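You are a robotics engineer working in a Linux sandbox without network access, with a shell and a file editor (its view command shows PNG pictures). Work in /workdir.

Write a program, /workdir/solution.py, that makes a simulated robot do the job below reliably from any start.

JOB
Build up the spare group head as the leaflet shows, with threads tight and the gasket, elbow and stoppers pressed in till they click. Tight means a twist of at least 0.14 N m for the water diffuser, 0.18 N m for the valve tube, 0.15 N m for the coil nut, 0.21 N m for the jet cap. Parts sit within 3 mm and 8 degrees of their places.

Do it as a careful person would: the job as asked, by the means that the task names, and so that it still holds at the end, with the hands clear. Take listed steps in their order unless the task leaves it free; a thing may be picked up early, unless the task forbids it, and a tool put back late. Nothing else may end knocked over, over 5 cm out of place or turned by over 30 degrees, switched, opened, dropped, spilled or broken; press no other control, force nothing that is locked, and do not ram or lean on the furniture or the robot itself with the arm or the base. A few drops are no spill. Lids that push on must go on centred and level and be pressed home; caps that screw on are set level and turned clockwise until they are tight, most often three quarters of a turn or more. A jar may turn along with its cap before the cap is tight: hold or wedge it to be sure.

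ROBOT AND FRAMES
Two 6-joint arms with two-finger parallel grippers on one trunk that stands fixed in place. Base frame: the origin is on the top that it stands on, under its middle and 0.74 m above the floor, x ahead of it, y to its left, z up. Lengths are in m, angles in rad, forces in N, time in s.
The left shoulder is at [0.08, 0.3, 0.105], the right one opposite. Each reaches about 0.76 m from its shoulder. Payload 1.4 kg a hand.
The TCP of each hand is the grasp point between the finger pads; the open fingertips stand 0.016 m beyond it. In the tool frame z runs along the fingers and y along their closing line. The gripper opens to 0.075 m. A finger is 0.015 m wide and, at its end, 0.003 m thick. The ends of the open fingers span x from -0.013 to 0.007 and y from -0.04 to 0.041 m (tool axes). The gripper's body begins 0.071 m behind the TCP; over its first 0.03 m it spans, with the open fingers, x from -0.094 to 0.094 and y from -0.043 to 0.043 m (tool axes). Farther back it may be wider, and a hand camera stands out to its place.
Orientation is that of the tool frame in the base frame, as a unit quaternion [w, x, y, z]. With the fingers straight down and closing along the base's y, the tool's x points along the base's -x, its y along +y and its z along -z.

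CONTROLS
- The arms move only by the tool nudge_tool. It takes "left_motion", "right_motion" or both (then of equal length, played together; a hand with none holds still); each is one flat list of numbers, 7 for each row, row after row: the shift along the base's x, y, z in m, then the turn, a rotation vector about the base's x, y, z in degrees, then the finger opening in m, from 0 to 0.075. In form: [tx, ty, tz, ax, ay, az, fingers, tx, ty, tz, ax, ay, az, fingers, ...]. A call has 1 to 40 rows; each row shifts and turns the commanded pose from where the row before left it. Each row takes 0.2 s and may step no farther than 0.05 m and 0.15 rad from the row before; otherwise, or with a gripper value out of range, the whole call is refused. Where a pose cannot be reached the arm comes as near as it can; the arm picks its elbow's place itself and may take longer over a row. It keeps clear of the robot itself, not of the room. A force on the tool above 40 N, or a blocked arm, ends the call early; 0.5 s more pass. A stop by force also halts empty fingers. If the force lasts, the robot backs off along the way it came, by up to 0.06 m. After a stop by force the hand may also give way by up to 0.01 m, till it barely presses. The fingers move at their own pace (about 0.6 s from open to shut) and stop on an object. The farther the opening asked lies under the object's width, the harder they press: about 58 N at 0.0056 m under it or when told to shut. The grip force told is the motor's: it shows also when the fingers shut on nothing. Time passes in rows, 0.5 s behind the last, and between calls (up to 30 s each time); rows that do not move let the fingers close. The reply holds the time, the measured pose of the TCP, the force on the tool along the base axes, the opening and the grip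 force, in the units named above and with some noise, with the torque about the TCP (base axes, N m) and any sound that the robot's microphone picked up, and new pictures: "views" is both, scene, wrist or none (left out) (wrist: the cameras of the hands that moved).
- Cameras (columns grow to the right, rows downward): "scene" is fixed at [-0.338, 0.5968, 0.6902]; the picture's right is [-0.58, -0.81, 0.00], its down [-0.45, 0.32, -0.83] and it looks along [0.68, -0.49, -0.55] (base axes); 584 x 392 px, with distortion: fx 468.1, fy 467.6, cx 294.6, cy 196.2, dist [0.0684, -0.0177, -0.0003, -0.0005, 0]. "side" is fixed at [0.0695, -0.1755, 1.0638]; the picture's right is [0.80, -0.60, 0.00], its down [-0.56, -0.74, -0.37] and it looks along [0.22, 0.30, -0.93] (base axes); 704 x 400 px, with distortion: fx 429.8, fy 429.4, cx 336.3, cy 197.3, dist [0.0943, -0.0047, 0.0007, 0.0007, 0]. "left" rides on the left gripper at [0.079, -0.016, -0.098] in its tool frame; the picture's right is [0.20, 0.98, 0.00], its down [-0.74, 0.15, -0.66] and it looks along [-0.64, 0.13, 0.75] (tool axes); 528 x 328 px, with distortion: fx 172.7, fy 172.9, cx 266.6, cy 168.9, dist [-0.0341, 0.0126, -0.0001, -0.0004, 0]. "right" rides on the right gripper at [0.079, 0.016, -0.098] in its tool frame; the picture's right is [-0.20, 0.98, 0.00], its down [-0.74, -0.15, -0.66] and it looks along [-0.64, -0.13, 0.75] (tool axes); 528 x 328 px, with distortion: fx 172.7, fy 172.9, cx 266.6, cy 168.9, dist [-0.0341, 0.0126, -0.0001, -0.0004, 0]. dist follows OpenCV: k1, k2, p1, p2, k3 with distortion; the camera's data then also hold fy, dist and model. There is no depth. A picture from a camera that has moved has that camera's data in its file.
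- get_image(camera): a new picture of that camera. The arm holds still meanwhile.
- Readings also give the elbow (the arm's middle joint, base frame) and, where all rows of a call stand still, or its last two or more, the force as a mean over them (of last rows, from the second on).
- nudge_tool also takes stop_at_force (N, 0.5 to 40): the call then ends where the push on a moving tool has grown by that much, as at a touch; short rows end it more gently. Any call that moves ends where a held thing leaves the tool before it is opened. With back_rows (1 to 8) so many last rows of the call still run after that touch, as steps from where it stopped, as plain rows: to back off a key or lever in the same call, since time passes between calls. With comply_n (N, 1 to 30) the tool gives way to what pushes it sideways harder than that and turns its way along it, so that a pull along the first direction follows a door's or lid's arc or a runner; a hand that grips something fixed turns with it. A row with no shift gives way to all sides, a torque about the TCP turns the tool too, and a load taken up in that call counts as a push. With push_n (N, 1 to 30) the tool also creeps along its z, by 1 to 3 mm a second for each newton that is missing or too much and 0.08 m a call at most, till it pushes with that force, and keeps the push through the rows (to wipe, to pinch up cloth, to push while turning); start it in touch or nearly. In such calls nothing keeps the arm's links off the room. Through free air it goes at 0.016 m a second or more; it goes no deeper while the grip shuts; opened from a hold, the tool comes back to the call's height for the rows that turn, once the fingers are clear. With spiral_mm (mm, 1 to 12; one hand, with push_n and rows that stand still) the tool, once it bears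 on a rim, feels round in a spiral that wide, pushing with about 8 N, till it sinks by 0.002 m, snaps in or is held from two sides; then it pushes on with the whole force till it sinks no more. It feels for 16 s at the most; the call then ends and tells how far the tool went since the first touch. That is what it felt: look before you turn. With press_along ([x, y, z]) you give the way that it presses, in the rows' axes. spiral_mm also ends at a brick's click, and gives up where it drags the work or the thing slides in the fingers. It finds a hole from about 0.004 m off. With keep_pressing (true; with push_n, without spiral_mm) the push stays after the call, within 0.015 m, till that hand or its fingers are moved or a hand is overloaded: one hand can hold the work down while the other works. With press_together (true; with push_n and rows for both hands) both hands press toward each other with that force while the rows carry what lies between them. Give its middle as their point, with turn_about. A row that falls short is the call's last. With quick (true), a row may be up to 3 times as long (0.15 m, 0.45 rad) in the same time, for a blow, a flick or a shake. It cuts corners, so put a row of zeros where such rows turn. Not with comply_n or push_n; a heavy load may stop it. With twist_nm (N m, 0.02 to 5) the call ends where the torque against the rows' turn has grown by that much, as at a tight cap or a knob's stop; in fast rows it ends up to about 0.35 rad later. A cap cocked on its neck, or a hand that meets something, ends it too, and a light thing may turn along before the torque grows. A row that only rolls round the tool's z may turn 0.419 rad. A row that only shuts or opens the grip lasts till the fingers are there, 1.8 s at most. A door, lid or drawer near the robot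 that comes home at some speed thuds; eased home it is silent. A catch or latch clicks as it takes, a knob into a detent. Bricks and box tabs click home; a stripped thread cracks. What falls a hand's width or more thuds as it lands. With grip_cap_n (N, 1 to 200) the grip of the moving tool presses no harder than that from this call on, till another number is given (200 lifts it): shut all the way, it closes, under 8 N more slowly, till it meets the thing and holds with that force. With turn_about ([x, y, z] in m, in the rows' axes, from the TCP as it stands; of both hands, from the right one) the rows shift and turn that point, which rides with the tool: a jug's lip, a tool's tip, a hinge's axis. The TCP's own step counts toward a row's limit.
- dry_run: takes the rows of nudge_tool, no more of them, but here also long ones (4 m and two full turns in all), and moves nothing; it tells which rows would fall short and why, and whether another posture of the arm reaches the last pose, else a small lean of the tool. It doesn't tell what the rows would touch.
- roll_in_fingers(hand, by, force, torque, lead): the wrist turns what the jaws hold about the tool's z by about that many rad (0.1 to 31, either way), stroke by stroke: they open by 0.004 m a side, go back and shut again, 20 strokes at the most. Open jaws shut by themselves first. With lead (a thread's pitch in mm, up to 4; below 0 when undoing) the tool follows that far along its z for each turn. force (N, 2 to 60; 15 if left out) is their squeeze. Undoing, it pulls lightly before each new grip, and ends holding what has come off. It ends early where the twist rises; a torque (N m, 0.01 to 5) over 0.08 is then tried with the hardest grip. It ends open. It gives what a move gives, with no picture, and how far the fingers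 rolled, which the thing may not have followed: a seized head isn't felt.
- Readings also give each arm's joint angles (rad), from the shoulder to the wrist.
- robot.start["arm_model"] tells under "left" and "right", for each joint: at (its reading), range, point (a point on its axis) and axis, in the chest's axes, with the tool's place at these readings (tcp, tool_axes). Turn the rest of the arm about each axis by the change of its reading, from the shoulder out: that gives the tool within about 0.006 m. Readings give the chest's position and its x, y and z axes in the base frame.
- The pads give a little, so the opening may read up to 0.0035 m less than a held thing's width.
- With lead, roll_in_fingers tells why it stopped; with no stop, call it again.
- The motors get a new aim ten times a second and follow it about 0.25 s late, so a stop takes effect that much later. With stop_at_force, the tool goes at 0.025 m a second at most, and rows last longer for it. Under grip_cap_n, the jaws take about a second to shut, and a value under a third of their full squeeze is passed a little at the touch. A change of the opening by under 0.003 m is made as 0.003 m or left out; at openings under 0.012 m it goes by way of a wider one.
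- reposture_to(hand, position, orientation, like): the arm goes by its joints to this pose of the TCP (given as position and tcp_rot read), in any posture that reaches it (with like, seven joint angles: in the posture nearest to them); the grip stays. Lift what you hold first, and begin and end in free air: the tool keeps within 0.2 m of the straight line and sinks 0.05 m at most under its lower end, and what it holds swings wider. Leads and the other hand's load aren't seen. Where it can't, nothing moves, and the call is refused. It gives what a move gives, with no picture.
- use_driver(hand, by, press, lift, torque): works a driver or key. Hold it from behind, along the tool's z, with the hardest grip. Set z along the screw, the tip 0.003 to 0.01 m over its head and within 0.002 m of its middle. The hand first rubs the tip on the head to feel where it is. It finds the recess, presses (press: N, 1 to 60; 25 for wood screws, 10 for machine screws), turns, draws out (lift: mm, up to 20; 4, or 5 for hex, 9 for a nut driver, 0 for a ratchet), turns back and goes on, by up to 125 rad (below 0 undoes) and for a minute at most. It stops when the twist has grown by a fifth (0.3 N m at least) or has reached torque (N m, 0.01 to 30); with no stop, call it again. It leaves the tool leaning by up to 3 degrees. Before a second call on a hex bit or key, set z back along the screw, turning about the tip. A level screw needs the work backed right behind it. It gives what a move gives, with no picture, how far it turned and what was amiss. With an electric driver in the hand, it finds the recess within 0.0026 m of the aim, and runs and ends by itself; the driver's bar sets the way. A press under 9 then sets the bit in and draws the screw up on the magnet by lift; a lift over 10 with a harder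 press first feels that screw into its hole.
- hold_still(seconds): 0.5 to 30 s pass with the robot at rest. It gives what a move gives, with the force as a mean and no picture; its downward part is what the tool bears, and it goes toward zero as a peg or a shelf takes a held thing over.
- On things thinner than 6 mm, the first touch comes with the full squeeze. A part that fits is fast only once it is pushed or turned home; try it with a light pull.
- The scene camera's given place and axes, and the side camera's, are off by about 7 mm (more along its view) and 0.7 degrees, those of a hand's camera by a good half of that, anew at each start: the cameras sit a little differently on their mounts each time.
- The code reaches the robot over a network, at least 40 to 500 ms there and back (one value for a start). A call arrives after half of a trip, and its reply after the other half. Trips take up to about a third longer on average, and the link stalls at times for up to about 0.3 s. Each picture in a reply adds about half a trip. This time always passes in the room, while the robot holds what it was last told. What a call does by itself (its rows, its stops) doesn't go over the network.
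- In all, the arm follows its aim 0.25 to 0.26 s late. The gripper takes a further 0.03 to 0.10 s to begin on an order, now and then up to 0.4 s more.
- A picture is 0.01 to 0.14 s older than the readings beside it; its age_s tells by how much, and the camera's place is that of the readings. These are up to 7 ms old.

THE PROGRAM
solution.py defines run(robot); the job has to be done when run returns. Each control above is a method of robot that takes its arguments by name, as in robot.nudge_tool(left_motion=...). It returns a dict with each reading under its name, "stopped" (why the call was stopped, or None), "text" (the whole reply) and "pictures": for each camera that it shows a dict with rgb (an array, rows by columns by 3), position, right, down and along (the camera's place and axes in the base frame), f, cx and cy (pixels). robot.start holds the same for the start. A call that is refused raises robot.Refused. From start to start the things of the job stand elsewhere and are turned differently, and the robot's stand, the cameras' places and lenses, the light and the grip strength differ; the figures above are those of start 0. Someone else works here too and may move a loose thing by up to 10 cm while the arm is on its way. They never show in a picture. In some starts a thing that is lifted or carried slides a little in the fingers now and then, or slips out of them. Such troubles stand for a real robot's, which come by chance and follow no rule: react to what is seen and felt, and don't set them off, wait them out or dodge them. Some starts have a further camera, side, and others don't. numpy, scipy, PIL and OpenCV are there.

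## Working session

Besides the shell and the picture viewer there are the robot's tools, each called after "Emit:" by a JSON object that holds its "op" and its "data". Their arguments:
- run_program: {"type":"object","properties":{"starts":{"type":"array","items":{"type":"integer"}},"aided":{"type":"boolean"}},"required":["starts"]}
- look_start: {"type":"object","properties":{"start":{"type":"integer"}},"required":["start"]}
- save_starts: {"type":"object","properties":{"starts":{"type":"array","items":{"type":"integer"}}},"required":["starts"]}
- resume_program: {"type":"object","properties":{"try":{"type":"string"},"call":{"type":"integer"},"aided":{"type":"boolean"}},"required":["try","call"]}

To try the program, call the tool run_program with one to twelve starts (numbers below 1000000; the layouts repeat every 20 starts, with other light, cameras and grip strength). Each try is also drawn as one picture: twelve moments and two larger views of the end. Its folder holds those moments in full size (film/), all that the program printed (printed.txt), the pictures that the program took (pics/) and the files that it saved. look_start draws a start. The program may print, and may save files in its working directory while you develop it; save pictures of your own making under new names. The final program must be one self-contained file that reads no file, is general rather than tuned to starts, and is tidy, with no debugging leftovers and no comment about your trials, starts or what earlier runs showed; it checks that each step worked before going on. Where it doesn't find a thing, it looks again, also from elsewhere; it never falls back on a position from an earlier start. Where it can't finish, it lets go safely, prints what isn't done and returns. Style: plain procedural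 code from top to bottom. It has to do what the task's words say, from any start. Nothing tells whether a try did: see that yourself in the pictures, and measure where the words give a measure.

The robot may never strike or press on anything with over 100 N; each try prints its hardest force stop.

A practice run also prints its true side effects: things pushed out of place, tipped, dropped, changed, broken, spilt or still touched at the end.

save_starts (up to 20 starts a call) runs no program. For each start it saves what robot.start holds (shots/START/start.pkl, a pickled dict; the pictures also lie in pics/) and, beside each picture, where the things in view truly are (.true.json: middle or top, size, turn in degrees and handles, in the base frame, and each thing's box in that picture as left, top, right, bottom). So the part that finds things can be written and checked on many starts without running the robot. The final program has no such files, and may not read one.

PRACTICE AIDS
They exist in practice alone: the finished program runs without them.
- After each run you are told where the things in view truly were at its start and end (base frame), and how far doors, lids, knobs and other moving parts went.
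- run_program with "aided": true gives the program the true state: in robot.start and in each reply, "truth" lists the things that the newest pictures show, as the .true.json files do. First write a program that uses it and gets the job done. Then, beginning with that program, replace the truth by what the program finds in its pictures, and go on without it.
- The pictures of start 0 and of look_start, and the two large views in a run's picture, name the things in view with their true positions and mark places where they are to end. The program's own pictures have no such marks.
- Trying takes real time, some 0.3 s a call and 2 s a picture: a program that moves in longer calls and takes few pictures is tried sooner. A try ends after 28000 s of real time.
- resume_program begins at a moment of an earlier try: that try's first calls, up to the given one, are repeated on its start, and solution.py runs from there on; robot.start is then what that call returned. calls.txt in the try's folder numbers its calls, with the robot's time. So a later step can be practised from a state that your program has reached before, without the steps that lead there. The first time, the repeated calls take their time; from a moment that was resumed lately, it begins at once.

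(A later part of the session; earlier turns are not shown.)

```bash
cd /workdir; ls; ls dev; wc -l dev/src/*; cat solution.py
```

```text
dev
pics
runs
shots
solution.py
start0
__pycache__
ba.py
ba3.pkl
bigba.py
both.sh
build.py
cal.py
crops.py
devlib.py
ed.py
fing.pkl
fing.py
fing2.py
kin.py
lg.py
m1.py
m2.pkl
m2.py
m3.py
m4.py
m5.pkl
m5.py
n.sh
s.sh
sheet.py
sol.py
sol_048.py
sol_dev.py
sol_v1.py
src
src_old1
src_old2
src_old3
src_old4
src_old5
src_old6
src_old7
src_old8
t1.py
t10.py
t11.py
t12.py
t13.py
t14.py
t15.py
t16.py
t17.py
t18.py
t19.py
t2.py
t20.py
t21.py
t22.py
t23.py
t24.py
t25.py
t26.py
t27.py
t28.py
t29.py
t3.py
t30.py
t31.py
t32.py
t33.py
t34.py
t35.py
t36.py
t37.py
t38.py
t39.py
t4.py
t40.py
t41.py
t42.py
t43.py
t44.py
t45.py
t46.py
t47.py
t48.py
t49.py
t5.py
t50.py
t51.py
t52.py
t53.py
t54.py
t55.py
t56.py
t57.py
t58.py
t59.py
t6.py
t60.py
t61.py
t7.py
t8.py
t9.py
tools.py
tr.sh
vis.py
   192 dev/src/a_geometry.py
    91 dev/src/b_things.py
   282 dev/src/c_arms.py
   295 dev/src/d_pictures.py
   185 dev/src/e_room.py
   173 dev/src/f_survey.py
   290 dev/src/f_tracing.py
   552 dev/src/g_handling.py
   133 dev/src/h_job.py
  2193 total
import sys; sys.path.insert(0,'/workdir/dev')
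import tools
def run(robot): tools.dev_run(robot)
```

```bash
cd /workdir; cat dev/src/a_geometry.py dev/src/b_things.py
```

```text
"""Builds up the spare group head with two arms.

Lengths are in mm and angles in degrees, except in twists (mm, rad) and in the
calls to the robot. Poses are 4 x 4 matrices.
"""
import functools
import itertools
from types import SimpleNamespace

import cv2
import numpy as np
from numpy.linalg import inv, norm
from scipy.optimize import linear_sum_assignment
from scipy.sparse.csgraph import dijkstra
from scipy.spatial.transform import Rotation

job = SimpleNamespace()


class Trouble(Exception):
    """A step did not work."""


# ---------------------------------------------------------------- geometry

def rotation(vector):
    return cv2.Rodrigues(np.array(vector, float))[0]


def frame(axes, place):
    pose = np.eye(4)
    pose[:3, :3], pose[:3, 3] = axes, place
    return pose


def at(x=0, y=0, z=0, yaw=0):
    return frame(rotation([0, 0, np.radians(yaw)]), [x, y, z])


def twist(six):
    return frame(rotation(six[3:]), six[:3])


def untwist(pose):
    return np.r_[pose[:3, 3], Rotation.from_matrix(pose[:3, :3]).as_rotvec()]


def carry_twist(pose):
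    """The matrix that takes a twist in the pose's frame to the outer frame."""
    axes = pose[:3, :3]
    return np.block([[axes, np.cross(pose[:3, 3], axes.T).T], [np.zeros((3, 3)), axes]])


def moved(pose, points):
    return np.asarray(points, float) @ pose[:3, :3].T + pose[:3, 3]


def wrap(angle, period=360):
    return (angle + period / 2) % period - period / 2


def bearing(vector):
    return np.degrees(np.arctan2(vector[1], vector[0]))


def yaw_of(pose):
    return bearing(pose[:2, 1]) - 90


def tilt_of(pose):
    return np.degrees(np.arccos(np.clip(pose[2, 2], -1, 1)))


def posture(place, heading, lean=0):
    """A tool pose: fingers down, camera looking along heading, tips leaning that way."""
    return at(*place, heading) @ twist([0, 0, 0, 0, np.radians(180 - lean), 0])


def spread(*sigmas):
    """The covariance of a twist, from standard deviations in mm and degrees."""
    return np.diag(np.r_[sigmas[:3], np.radians(sigmas[3:])] ** 2)


def grid(*axes):
    return np.array(list(itertools.product(*axes)), float)


# ---------------------------------------------------------------- solids
# A shape is a list of solids, each upright in its own frame. "edges" names those that are looked for in pictures:
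# top, bottom, sides and the rim of the hole.

def disc(radius, low, high, edges="tbs", hole=0, x=0, y=0):
    return SimpleNamespace(middle=np.array([x, y], float), radius=radius, corners=None,
                           low=low, high=high, edges=edges, hole=hole, frame=None)


def spout(radius, start, end, z):
    """A round pipe along y."""
    solid = disc(radius, start, end, "ts")
    solid.frame = at(z=z) @ twist([0, 0, 0, -np.pi / 2, 0, 0])
    return solid


def into_solid(solid, points):
    return points if solid.frame is None else moved(inv(solid.frame), points)


def out_of_solid(solid, points):
    return points if solid.frame is None else moved(solid.frame, points)


def prism(corners, low, high, edges="tbs", hole=0):
    corners = np.array(corners, float)
    middle = corners.mean(0)
    return SimpleNamespace(middle=middle, radius=norm(corners - middle, axis=1).max(), corners=corners,
                           low=low, high=high, edges=edges, hole=hole, frame=None)


def box(x0, x1, y0, y1, low, high, edges="tbs", hole=0):
    return prism([[x0, y0], [x1, y0], [x1, y1], [x0, y1]], low, high, edges, hole)


def hexagon(flats, low, high, edges="tbs"):
    angle = np.radians(30 + 60 * np.arange(6))
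    return prism(flats / 3 ** 0.5 * np.c_[np.cos(angle), np.sin(angle)], low, high, edges)


def circle(middle, radius, z, step):
    """Points on a level circle, each with its direction along the circle."""
    angle = np.linspace(0, 2 * np.pi, max(8, round(2 * np.pi * radius / step)), endpoint=False)
    cos, sin = np.cos(angle), np.sin(angle)
    return np.c_[middle[0] + radius * cos, middle[1] + radius * sin, z + 0 * cos, -sin, cos, 0 * cos]


def line(start, end, step):
    start, span = np.array(start, float), np.subtract(end, start)
    count = max(1, round(norm(span) / step))
    share = (np.arange(count)[:, None] + 0.5) / count
    return np.c_[start + share * span, np.tile(span / norm(span), (count, 1))]


def solid_edges(solid, eye, step):
    pieces, corners, eye = [], solid.corners, into_solid(solid, eye)
    for letter, z in (("t", solid.high), ("b", solid.low)):
        if letter in solid.edges and corners is None:
            pieces.append(circle(solid.middle, solid.radius, z, step))
        elif letter in solid.edges:
            pieces += [line([*a, z], [*b, z], step) for a, b in zip(np.roll(corners, 1, 0), corners)]
    if "s" in solid.edges:
        if corners is None:
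            away = eye[:2] - solid.middle
            angle = np.radians(bearing(away)) + np.array([1, -1]) * np.arccos(min(1, solid.radius / norm(away)))
            corners = solid.middle + solid.radius * np.c_[np.cos(angle), np.sin(angle)]
        pieces += [line([*corner, solid.low], [*corner, solid.high], step) for corner in corners]
    if "h" in solid.edges:
        pieces.append(circle(solid.middle, solid.hole, solid.high, step))
    if solid.frame is not None:
        pieces = [np.c_[moved(solid.frame, piece[:, :3]), piece[:, 3:] @ solid.frame[:3, :3].T] for piece in pieces]
    return pieces


def round_span(start, rays, radius):
    square, lead = (rays ** 2).sum(1) + 1e-12, rays @ start
    room = lead ** 2 - square * (start @ start - radius ** 2)
    root = np.sqrt(np.maximum(room, 0))
    return np.where(room > 0, (-lead - root) / square, np.inf), np.where(room > 0, (root - lead) / square, -np.inf)


def hidden(shape, viewpoint, points, grow=-0.2):
    """Which of the points the shape hides from the viewpoint."""
    result = np.zeros(len(points), bool)
    for solid in shape:
        eye = into_solid(solid, viewpoint)
        rays = into_solid(solid, points) - eye + 1e-9
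        low, high = (solid.low - grow - eye[2]) / rays[:, 2], (solid.high + grow - eye[2]) / rays[:, 2]
        enter, leave = np.maximum(np.minimum(low, high), 0), np.maximum(low, high)
        if solid.corners is None:
            first, last = round_span(eye[:2] - solid.middle, rays[:, :2], solid.radius + grow)
        else:
            sides = solid.corners - np.roll(solid.corners, 1, 0)
            normals = np.c_[sides[:, 1], -sides[:, 0]] / norm(sides, axis=1)[:, None]
            speed = rays[:, :2] @ normals.T + 1e-12
            meet = (((solid.corners - eye[:2]) * normals).sum(1) + grow) / speed
            first, last = np.where(speed < 0, meet, -np.inf).max(1), np.where(speed > 0, meet, np.inf).min(1)
        enter, leave = np.maximum(enter, first), np.minimum(leave, last)
        if solid.hole:
            first, last = round_span(eye[:2] - solid.middle, rays[:, :2], solid.hole - grow)
            enter = np.where((first <= enter) & (enter < last), last, enter)
        result |= (enter < leave) & (enter < 1)
    return result


# ---------------------------------------------------------------- the things

FINGER_EDGES = [([6.81, 3.54, 8.71], [7.24, 7.61, -15.58]), ([7.24, 7.61, -15.58], [7.25, 22.5, -51.9]),
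                ([-6.63, -0.51, 7.3], [-46.63, 2.01, -36.04])]
FINGER_HULLS = [[[7, 0, 10], [7, 3.3, 10], [0, 0, 15], [-7, -0.5, 7.4], [-7, 3, 7.4], [7, 7.6, -16], [7, 0, -16]],
                [[7, 0, -16], [7, 7.6, -16], [-7, -0.5, 7.4], [-7, 3, 7.4], [7, 27, -62], [7, 28, -75], [7, 0, -75],
                 [-47, 1, -36], [-89, 2, -67], [-59, 24, -67]]]
GRIPPER_HULL = grid([-93, 9], [-62, 62], [-65, -145])
WRIST_HULL = np.vstack([grid([40, 66, 92], [-32, 32], [0]), grid([40, 66, 92], [-16, 16], [28]), grid([-35, 35], [-42, 42], [-74])])
TIP = 15


def rounded_box(half_x, half_y, corner):
    angles = np.radians([0, 45, 90])
    quarter = np.c_[half_x - corner + corner * np.cos(angles), half_y - corner + corner * np.sin(angles)]
    return np.vstack([quarter, quarter[::-1] * [-1, 1], -quarter, quarter[::-1] * [1, -1]])


BOWL, VALVE, JET, BLOCK = -72.3, 7.7, 64.2, 109.8
FLOOR = 6
ROBOT = [disc(55, 0, 500, "", 0, 10), disc(48, 0, 160, "", 0, 60, 300), disc(48, 0, 160, "", 0, 60, -300)]
PARKED = [disc(95, 0, 400, "")]
TRAY, TAPER = [prism(rounded_box(95.5, 116.1, 10), 0, 15, "")], 4.5
RIM = [box(-95, 95, y - 1, y + 1, FLOOR, 14, "") for y in (-114.5, 114.5)] + [
    box(x - 1, x + 1, -115, 115, FLOOR, 14, "") for x in (-94, 94)]
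HEAD = [box(-125, 125, -58, 58, 0, 8.7), disc(45.7, 41, 47.5, "tsh", 37, BOWL), disc(44, 9, 41, "", 0, BOWL),
        box(-30, 96.6, -20, 20, 9, 40, ""), box(96.6, 122.8, -48.5, 48.5, 9, 43.9, "t"),
        disc(5.5, 43.8, 43.9, "t", 0, BLOCK, 32.5), disc(5.5, 43.8, 43.9, "t", 0, BLOCK, -32.5),
        disc(25.1, 41, 44.4, "t", 0, BOWL), disc(3.5, 44.4, 54.3, "ts", 0, BOWL),
        disc(13.8, 40, 48.3, "tbs", 0, VALVE), disc(8.3, 48.3, 56, "tsh", 6.5, VALVE),
        disc(14.8, 40, 48.3, "tbs", 0, JET), disc(10.1, 48.3, 54, "tsh", 9.1, JET)]
SHAPES = {
    "water diffuser": [disc(14.6, 0, 12, "tbsh", 4.4)],
    "shower cup": [disc(27.8, 1.5, 20, "ts"), disc(30, 0, 1.5, "b")],
    "blue gasket": [disc(36.5, 0, 8, "tbh", 29)],
    "flow jet": [hexagon(10.1, 9, 20.8), disc(3.9, 0, 9, "bs"), hexagon(8.3, 20.8, 22, "t")],
    "jet strainer": [disc(7.8, 0, 22)],
    "copper ring": [disc(14.9, 0, 2, "tbh", 11.7)],
    "jet cap": [hexagon(29.2, 0, 22, "bs"), disc(12.8, 22, 26.2, "t"), disc(10.2, 0, 0.1, "b")],
    "valve seal": [disc(14.1, 0, 3, "tbh", 9.9)],
    "valve plunger": [disc(5.4, 0, 28)],
    "valve tube": [hexagon(25.4, 0, 10), disc(7.9, 10, 44.3, "ts"), disc(4.9, 44.3, 56, ""), disc(4.1, 56, 69, "ts")],
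    "solenoid coil": [box(-17, 17, -17.8, 17.8, 0, 36, "tbsh", 8.3), box(-3, 3, -28.2, -18, 9, 10, "t"),
                      box(4.8, 11.4, -28.2, -18, 19.5, 20.5, "t"), box(-11.4, -4.8, -28.2, -18, 19.5, 20.5, "t")],
    "coil washer": [disc(11.9, 0, 2, "tbh", 5.6)],
    "coil nut": [disc(12.1, 0, 10, "tbsh", 5.3)],
    "drain elbow": [disc(6.5, 17.3, 21, "t"), disc(8.5, 9.6, 17.3, "bs"), disc(8.5, 0, 9.1, "bs"), spout(3.6, 7, 22, 14.5)],
    "red stopper": [disc(8.4, 7, 20), disc(4.7, 0, 7, "bs")]}
PLAIN, BRASS = (-0.11, 0.07), (-0.23, -0.42)
TINTS = {"water diffuser": BRASS, "flow jet": BRASS, "valve tube": BRASS, "coil nut": BRASS,
         "blue gasket": (0.2, 0.37), "copper ring": (-0.35, -0.08), "red stopper": (-0.74, 0.03), "jet cap": (-0.17, 0)}
PEG_TOP = 18
TOP_HEAVY = ["flow jet", "jet cap", "red stopper"]


def step(name, x, y, z, entry, slack, width, hold, depth, turn=0, squeeze=40, keyed=False, torque=0, turns=3,
         press=None, aside=0, drop=0, collar=False, snug=False, spare=0.26, yaw=0, jiggle=0):
    """A step of the leaflet.

    The part ends with its foot at x, y, z on the head. It first meets the head at the height entry. The fingers bring
    it to drop above its end, and may let it go slack above that, or jiggle higher still if jiggling does not lower it.
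    They take it where it is width wide, hold above its foot, aside from its axis and depth behind their tips, at any
    heading or at multiples of turn.
    A keyed part has a set heading, yaw. A thread is turned to its torque and spare more. A push fit is pressed with the
    fingertips press apart; it clicks unless it is merely snug. A collar lies round a boss on a base of its own width."""
    return SimpleNamespace(name=name, seat=at(x, y, z, yaw), entry=entry, slack=slack, width=width, hold=hold, depth=depth,
                           turn=turn, squeeze=squeeze, keyed=keyed, torque=torque, thread=360 * turns, press=press,
                           aside=aside, drop=drop, collar=collar, snug=snug, spare=spare, jiggle=jiggle)


LEAFLET = [
    step("water diffuser", BOWL, 0, 44.4, 54.5, 3, 29.2, 7, 4.5, torque=0.14, drop=3.75),
    step("shower cup", BOWL, 0, 40, 56.5, 3, 56, 13, 6, squeeze=9),
    step("blue gasket", BOWL, 0, 41, 60, 2.5, 7.5, 6.5, 1.5, squeeze=9, press=62, aside=32.8, drop=15.5),
    step("flow jet", JET, 0, 40, 54, 1.7, 10.3, 18.5, 3.5, turn=60, jiggle=2.8),
    step("jet strainer", JET, 0, 48, 62, 2.3, 15.6, 17, 5, squeeze=25, jiggle=1.7),
    step("copper ring", JET, 0, 48.3, 70, 9, 29.8, 1, 3.5, squeeze=25, collar=True),
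    step("jet cap", JET, 0, 50.3, 70, 3, 29, 13, 8, turn=60, torque=0.21, drop=3.75),
    step("valve seal", VALVE, 0, 48.3, 56, 3.2, 28.2, 1.5, 3.5, squeeze=60, collar=True, snug=True, press=21.5),
    step("valve plunger", VALVE, 0, 48, 56, 2, 10.8, 23, 6, jiggle=2.5),
    step("valve tube", VALVE, 0, 51, 76, 3, 25, 6, 4, turn=60, torque=0.18, drop=3.75),
    # Tightening the nut takes the coil along clockwise, so it is set a little the other way.
    step("solenoid coil", VALVE, 0, 61, 120, 5, 35, 29, 8, turn=90, keyed=True, yaw=5.3),
    step("coil washer", VALVE, 0, 97, 120, 4, 23.8, 1, 3.5, drop=3, jiggle=7),
    step("coil nut", VALVE, 0, 98.3, 120, 3, 24.2, 7.5, 4, torque=0.15, turns=6, drop=9, spare=0.1),
    step("drain elbow", VALVE, 0, 110, 120, 5, 16.4, 14.5, 7, turn=180, squeeze=60, keyed=True, press=0),
    step("red stopper", BLOCK, 32.5, 37, 44, 3.8, 16.8, 16.5, 5, squeeze=60, press=0, jiggle=1.7),
    step("red stopper", BLOCK, -32.5, 37, 44, 3.8, 16.8, 16.5, 5, squeeze=60, press=0, jiggle=1.7)]
BY_SIZE = [["blue gasket", "shower cup", "solenoid coil"],
           ["valve seal", "water diffuser", "coil washer", "coil nut", "copper ring", "red stopper", "valve tube"],
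           ["jet cap", "jet strainer", "drain elbow"], ["valve plunger", "flow jet"]]
```

```bash
cd /workdir; cat dev/src/c_arms.py
```

```text
# ---------------------------------------------------------------- arms
# job.state holds what is learnt from the pictures, with its covariance in job.doubt. For each arm: the
# errors of the six joint readings, of the base's place and of the tool's length, and a twist of the
# camera on its mount. For the head and each tray: x, y and yaw.

JOINTS = [0, 1, 3, 4, 5, 6]
ELBOW_RANGE = np.radians([26, 156])
MOST_SAG, MOST_STEERING = np.array([15, 15, 14, 0.05, 0.05, 0.05]), np.array([3.5, 3.5, 0, 0.05, 0.05, 0.05])
LEFT_CAMERA = frame(Rotation.from_rotvec([-34.36, -27.96, 74.70], degrees=True).as_matrix(), [79.9, -16.1, -102.4])


def new_hand(name, index):
    model, side = job.reply["arm_model"][name], 1 - 2 * index
    chest = np.array(job.reply["chest position"])
    axes = np.array(model["axis"])[JOINTS]
    tool_axes = Rotation.from_matrix(np.array(model["tool_axes"]).T).as_matrix()
    hand = SimpleNamespace(
        name=name, side=side, zero=np.array(model["at"])[JOINTS], limits=np.array(model["range"])[JOINTS],
        pivots=1000 * (np.array(model["point"])[JOINTS] + chest), axes=axes / norm(axes, axis=1)[:, None],
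        home=frame(tool_axes, 1000 * (model["tcp"] + chest)),
        camera=np.diag([1, side, 1, 1]) @ LEFT_CAMERA @ np.diag([side, 1, 1, 1]),
        errors=slice(16 * index, 16 * index + 10), mount=slice(16 * index + 10, 16 * index + 16), held=None,
        tint=None, sag=np.zeros(6), balked=[])
    hand.limits[2] = ELBOW_RANGE
    hand.base = hand.pivots[0, :2]
    centre = hand.pivots[5] + hand.axes[5] * ((hand.pivots[4] - hand.pivots[5]) @ hand.axes[5])
    hand.wrist = moved(inv(hand.home), centre)
    hand.links = norm(np.diff([*hand.pivots[1:4], centre], axis=0), axis=1)
    hand.shape_at_zero = arm_shape(hand, hand.home[None])[0][0]
    hand.aim, hand.width = read_pose(hand), opening(hand)
    return hand


def read_pose(hand):
    turn = Rotation.from_quat(np.roll(job.reply[hand.name + "_tcp_rot"], -1))
    return frame(turn.as_matrix(), 1000 * np.array(job.reply[hand.name + "_position"]))


def read_angles(hand):
    return np.array(job.reply[hand.name + "_joint angles"])[JOINTS]


def opening(hand):
    return 1000 * job.reply[hand.name + "_width"]


def force(hand):
    return np.array(job.reply[hand.name + "_wrist_force"])


def chain(hand, angles):
    """The tool's pose at these joint angles, and each joint's twist."""
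    pose, pivots, axes = np.eye(4), [], []
    for pivot, axis, angle in zip(hand.pivots, hand.axes, angles - hand.zero):
        pivots.append(moved(pose, pivot))
        axes.append(pose[:3, :3] @ axis)
        turn = rotation(axis * angle)
        pose = pose @ frame(turn, pivot - turn @ pivot)
    return pose @ hand.home, np.c_[np.cross(pivots, axes), axes].T


def arm_shape(hand, poses):
    """For tool poses: the six joints' angles in the arm's own terms, and points on the wrist's motors."""
    tool_x, tool_z = poses[:, :3, 0], poses[:, :3, 2]
    centre = poses[:, :3, :3] @ hand.wrist + poses[:, :3, 3]
    swing = np.arctan2(centre[:, 1] - hand.base[1], centre[:, 0] - hand.base[0])
    out, up = np.c_[np.cos(swing), np.sin(swing), 0 * swing], np.array([0, 0, 1])
    pitch = np.arctan2((tool_z * out).sum(1), -tool_z[:, 2])
    bend = np.arcsin(np.clip((tool_z * np.cross(up, out)).sum(1), -1, 1))
    ahead = out * np.cos(pitch)[:, None] + up * np.sin(pitch)[:, None]
    roll = np.arctan2((np.cross(ahead, -tool_x) * tool_z).sum(1), -(ahead * tool_x).sum(1))
    down = np.cross(ahead, np.cross(out, up))
    elbow_end = centre - hand.links[2] * down
    reach = ((elbow_end - [*hand.base, 0]) * out).sum(1) - norm(hand.pivots[1, :2] - hand.base)
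    rise = elbow_end[:, 2] - hand.pivots[1, 2]
    upper, fore, chord = hand.links[0], hand.links[1], np.hypot(reach, rise)
    lift = np.arctan2(rise, reach) + np.arccos(np.clip((upper ** 2 + chord ** 2 - fore ** 2) / (2 * upper * chord), -1, 1))
    fold = np.arccos(np.clip((chord ** 2 - upper ** 2 - fore ** 2) / (2 * upper * fore), -1, 1))
    angles = np.c_[swing * hand.axes[0, 2], -lift, fold, lift - fold - pitch, bend * hand.axes[4, 0],
                   -roll * hand.axes[5, 2]]
    return angles, centre[:, None] + WRIST_HULL @ np.stack([ahead, np.cross(up, out), down], 1)


def own_room(hand, poses, angles):
    """How far the gripper and its camera stay from the arm's own base and upper arm."""
    swing, lift = angles[:, 0] * hand.axes[0, 2], -angles[:, 1]
    upper = np.c_[np.cos(swing) * np.cos(lift), np.sin(swing) * np.cos(lift), np.sin(lift)]
    shoulder = np.c_[hand.base + 20 * np.c_[np.cos(swing), np.sin(swing)], np.full(len(poses), hand.pivots[1, 2])]
    arm = np.array([shoulder + length * upper for length in range(0, 250, 40)] + [0 * upper + [*hand.base, z] for z in (20, 65)])
    return np.min([norm(arm - (poses @ point)[:, :3], axis=2).min(0) - least
                   for point, least in (([-30, 0, -60, 1], 129), ([90, -16 * hand.side, -120, 1], 60))], axis=0)


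def solve_arm(hand, goals):
    """The joint readings at which the tool truly has these poses."""
    errors = job.state[hand.errors]
    angles = arm_shape(hand, at(*-errors[6:9]) @ np.reshape(goals, (-1, 4, 4)) @ at(z=-errors[9]))[0]
    return angles - hand.shape_at_zero + hand.zero - errors[:6]


def reach_margin(hand, goals):
    """How many degrees the tightest joint stays from its limit."""
    angles = solve_arm(hand, goals)
    return np.degrees(np.minimum(angles - hand.limits[:, 0], hand.limits[:, 1] - angles).min(1))


def true_pose(hand, pose, angles):
    errors = job.state[hand.errors]
    bent = chain(hand, angles + errors[:6])[0] @ inv(chain(hand, angles)[0])
    return at(*errors[6:9]) @ bent @ pose @ at(z=errors[9])


def where(hand):
    return true_pose(hand, read_pose(hand), read_angles(hand))


def as_read(hand, goal):
    """What the readings will say when the tool truly has this pose."""
    errors, angles = job.state[hand.errors], solve_arm(hand, goal)[0]
    bent = chain(hand, angles + errors[:6])[0] @ inv(chain(hand, angles)[0])
    return inv(bent) @ at(*-errors[6:9]) @ goal @ at(z=-errors[9])


# ---------------------------------------------------------------- motion

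def command(control, **arguments):
    reply = getattr(job.robot, control)(**arguments)
    job.reply = {**job.reply, **reply}
    job.clicks += "snap" in reply["text"] or "click" in reply["text"]
    return reply


def steps(hand, start, goal, pace, roll=8):
    """Poses along a straight line; the wrist rolls the way that its joint allows."""
    radials = [bearing(pose[:2, 3] - hand.base) for pose in (start, goal)]
    first, last = (radial + wrap(yaw_of(pose) - radial) for radial, pose in zip(radials, (start, goal)))
    level = at(yaw=-first) @ start
    tilt = untwist(inv(level) @ at(yaw=-last) @ goal) * [0, 0, 0, 1, 1, 1]
    shift = goal[:3, 3] - start[:3, 3]
    roll = min(roll, pace / 2)
    count = int(max(norm(shift) / pace, (abs(last - first) + np.degrees(norm(tilt))) / roll)) + 1
    return [frame((at(yaw=first + share * (last - first)) @ level @ twist(share * tilt))[:3, :3],
                  start[:3, 3] + share * shift) for share in np.arange(1, count + 1) / count]


def glide(hand, start, goal, pace):
    """True poses from start to goal, with all joints turning evenly."""
    errors = job.state[hand.errors]
    first, last = solve_arm(hand, [start, goal]) + errors[:6]
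    count = int(max(norm((goal - start)[:3, 3]) / pace, np.degrees(norm(last - first)) / (pace / 3.5))) + 1
    between = np.linspace(first, last, count + 1)[1:-1]
    return [at(*errors[6:9]) @ chain(hand, angles)[0] @ at(z=errors[9]) for angles in between] + [goal]


def split(start, goal):
    """Poses from start to goal that are no farther apart than a row may step."""
    shift, turn = goal[:3, 3] - start[:3, 3], untwist(goal @ inv(start))[3:]
    rolls = norm(np.cross(turn, start[:3, 2])) < 0.015 and norm(shift) < 1.7
    count = int(max(norm(shift) / 49, norm(turn) / (0.41 if rolls else 0.148))) + 1
    return [frame(rotation(share * turn) @ start[:3, :3], start[:3, 3] + share * shift)
            for share in np.arange(1, count + 1) / count]


def play(hand, poses, width=None, rest=0, **options):
    """Leads the commanded pose through these poses, given as they will be read."""
    width = hand.width if width is None else float(np.clip(width, 0, 75))
    poses = [hand.aim, *poses]
    poses = [pose for start, goal in zip(poses, poses[1:]) for pose in split(start, goal)] + poses[-1:] * rest
    views = options.pop("views", "none")
    for first in range(0, len(poses), 40):
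        batch, rows = poses[first:first + 40], []
        for start, goal in zip([hand.aim, *batch], batch):
            rows += [*(goal[:3, 3] - start[:3, 3]) / 1000, *np.degrees(untwist(goal @ inv(start))[3:]), width / 1000]
        reply = command("nudge_tool", views=views if first + 40 >= len(poses) else "none",
                        **{hand.name + "_motion": [float(number) for number in rows]}, **options)
        hand.aim, hand.width = batch[-1], width
        if reply["stopped"] or "out of reach" in reply["text"]:
            hand.aim, hand.sag = read_pose(hand), np.zeros(6)
            hand.balked += [where(hand)] * ("robot's body" in reply["text"])
            if "left the tool" in reply["text"] or "twist_nm" not in options:
                raise Trouble(reply["stopped"] or "the %s arm fell short" % hand.name)
            break
    return reply


def offset(hand):
    """How far the tool stands off its command: a shift and a turn."""
    now = read_pose(hand)
    return np.r_[now[:3, 3] - hand.aim[:3, 3], untwist(now @ inv(hand.aim))[3:]]


def lag(hand):
    """How far the tool stands off its command because something holds it back."""
    return offset(hand) - hand.sag


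def note_sag(hand):
    """Notes how far the soft joints let the tool hang off its command in free air."""
    hand.sag = np.clip(offset(hand), -MOST_SAG, MOST_SAG)


def order(hand, goal, sag):
    """The command that brings the tool to this true pose."""
    goal = as_read(hand, goal)
    return frame(rotation(-sag[3:]) @ goal[:3, :3], goal[:3, 3] - sag[:3])


def move(hand, *goals, pace=30, roll=8, **options):
    """Goes through these true poses in straight lines."""
    poses = [hand.aim]
    for goal in goals:
        poses += steps(hand, poses[-1], order(hand, goal, hand.sag), pace, roll)
    return play(hand, poses[1:], **options)


def swivel(hand, goal):
    """Turns the open hand round what stands between its fingers."""
    move(hand, *steps(hand, where(hand), goal, 44, 20), pace=48, roll=24)


def settle(hand, goal, within=0.5, tries=4):
    """Corrects the tool's pose in free air until it is this near to the goal."""
    for _ in range(tries):
        miss = untwist(inv(where(hand)) @ goal)
        if norm(miss[:3]) < within and np.degrees(norm(miss[3:])) < 2 * within:
            break
        note_sag(hand)
        move(hand, goal, pace=8)


def sink(hand, goal, by):
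    """Lowers the command, and steers the tool back over the goal as far as that takes little force."""
    aim = order(hand, goal, hand.sag + np.clip(lag(hand), -MOST_STEERING, MOST_STEERING))
    aim[2, 3] = hand.aim[2, 3] - by
    play(hand, steps(hand, hand.aim, aim, 2.5))


def height_over(hand, goal):
    return where(hand)[2, 3] - goal[2, 3]


def lower(hand, goal, stage=4, most_lag=6):
    """Goes down to the goal by stages, until the tool is there or is held up."""
    for _ in range(40):
        if height_over(hand, goal) < 0.7 or lag(hand)[2] > most_lag or force(hand)[2] > 18:
            break
        sink(hand, goal, np.clip(height_over(hand, goal), 2, stage))
        note("  low", job.robot.n, (where(hand)[:3, 3] - goal[:3, 3]).round(1), "lag %.1f" % lag(hand)[2], force(hand), true_local(job.current.name))  #dev


def ease_down(hand, goal):
    """Lowers the tool through free air, and counts what it then lags behind as the joints' friction."""
    lower(hand, goal, 4, 11)
    if height_over(hand, goal) < 0.7:
        hand.sag[2] += max(0, lag(hand)[2] - 2)


def wiggle(hand, radius):
    """Circles the command out to this radius and back, so that a part that bears lightly on a rim slides off it."""
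    sizes = radius * np.minimum(1, 1.5 * np.sin(np.linspace(0, np.pi, 22)[1:]))
    play(hand, [at(*moved(at(yaw=45 * count), [size, 0, 0])) @ hand.aim for count, size in enumerate(sizes)])


def relax(hand):
    """Stops pushing on whatever the tool touches."""
    move(hand, where(hand), pace=6)


def raised(pose, by):
    return at(z=by) @ pose


def in_reach(hand, pose):
    """The pose, with the fingers leaning away from the arm's base and turned as little as brings it within reach."""
    pivot = at(*pose[:3, 3], bearing(pose[:2, 3] - hand.base))
    poses = [pivot @ twist(np.radians([0, 0, 0, 0, -lean, turn])) @ inv(pivot) @ pose
             for lean, turn in grid(range(0, 21, 2), [0, 5, -5])]
    return poses[np.argmax(np.minimum(reach_margin(hand, poses), 2.5))]


def withdraw(hand, by, **options):
    return move(hand, in_reach(hand, raised(where(hand), by)), pace=10, **options)
```

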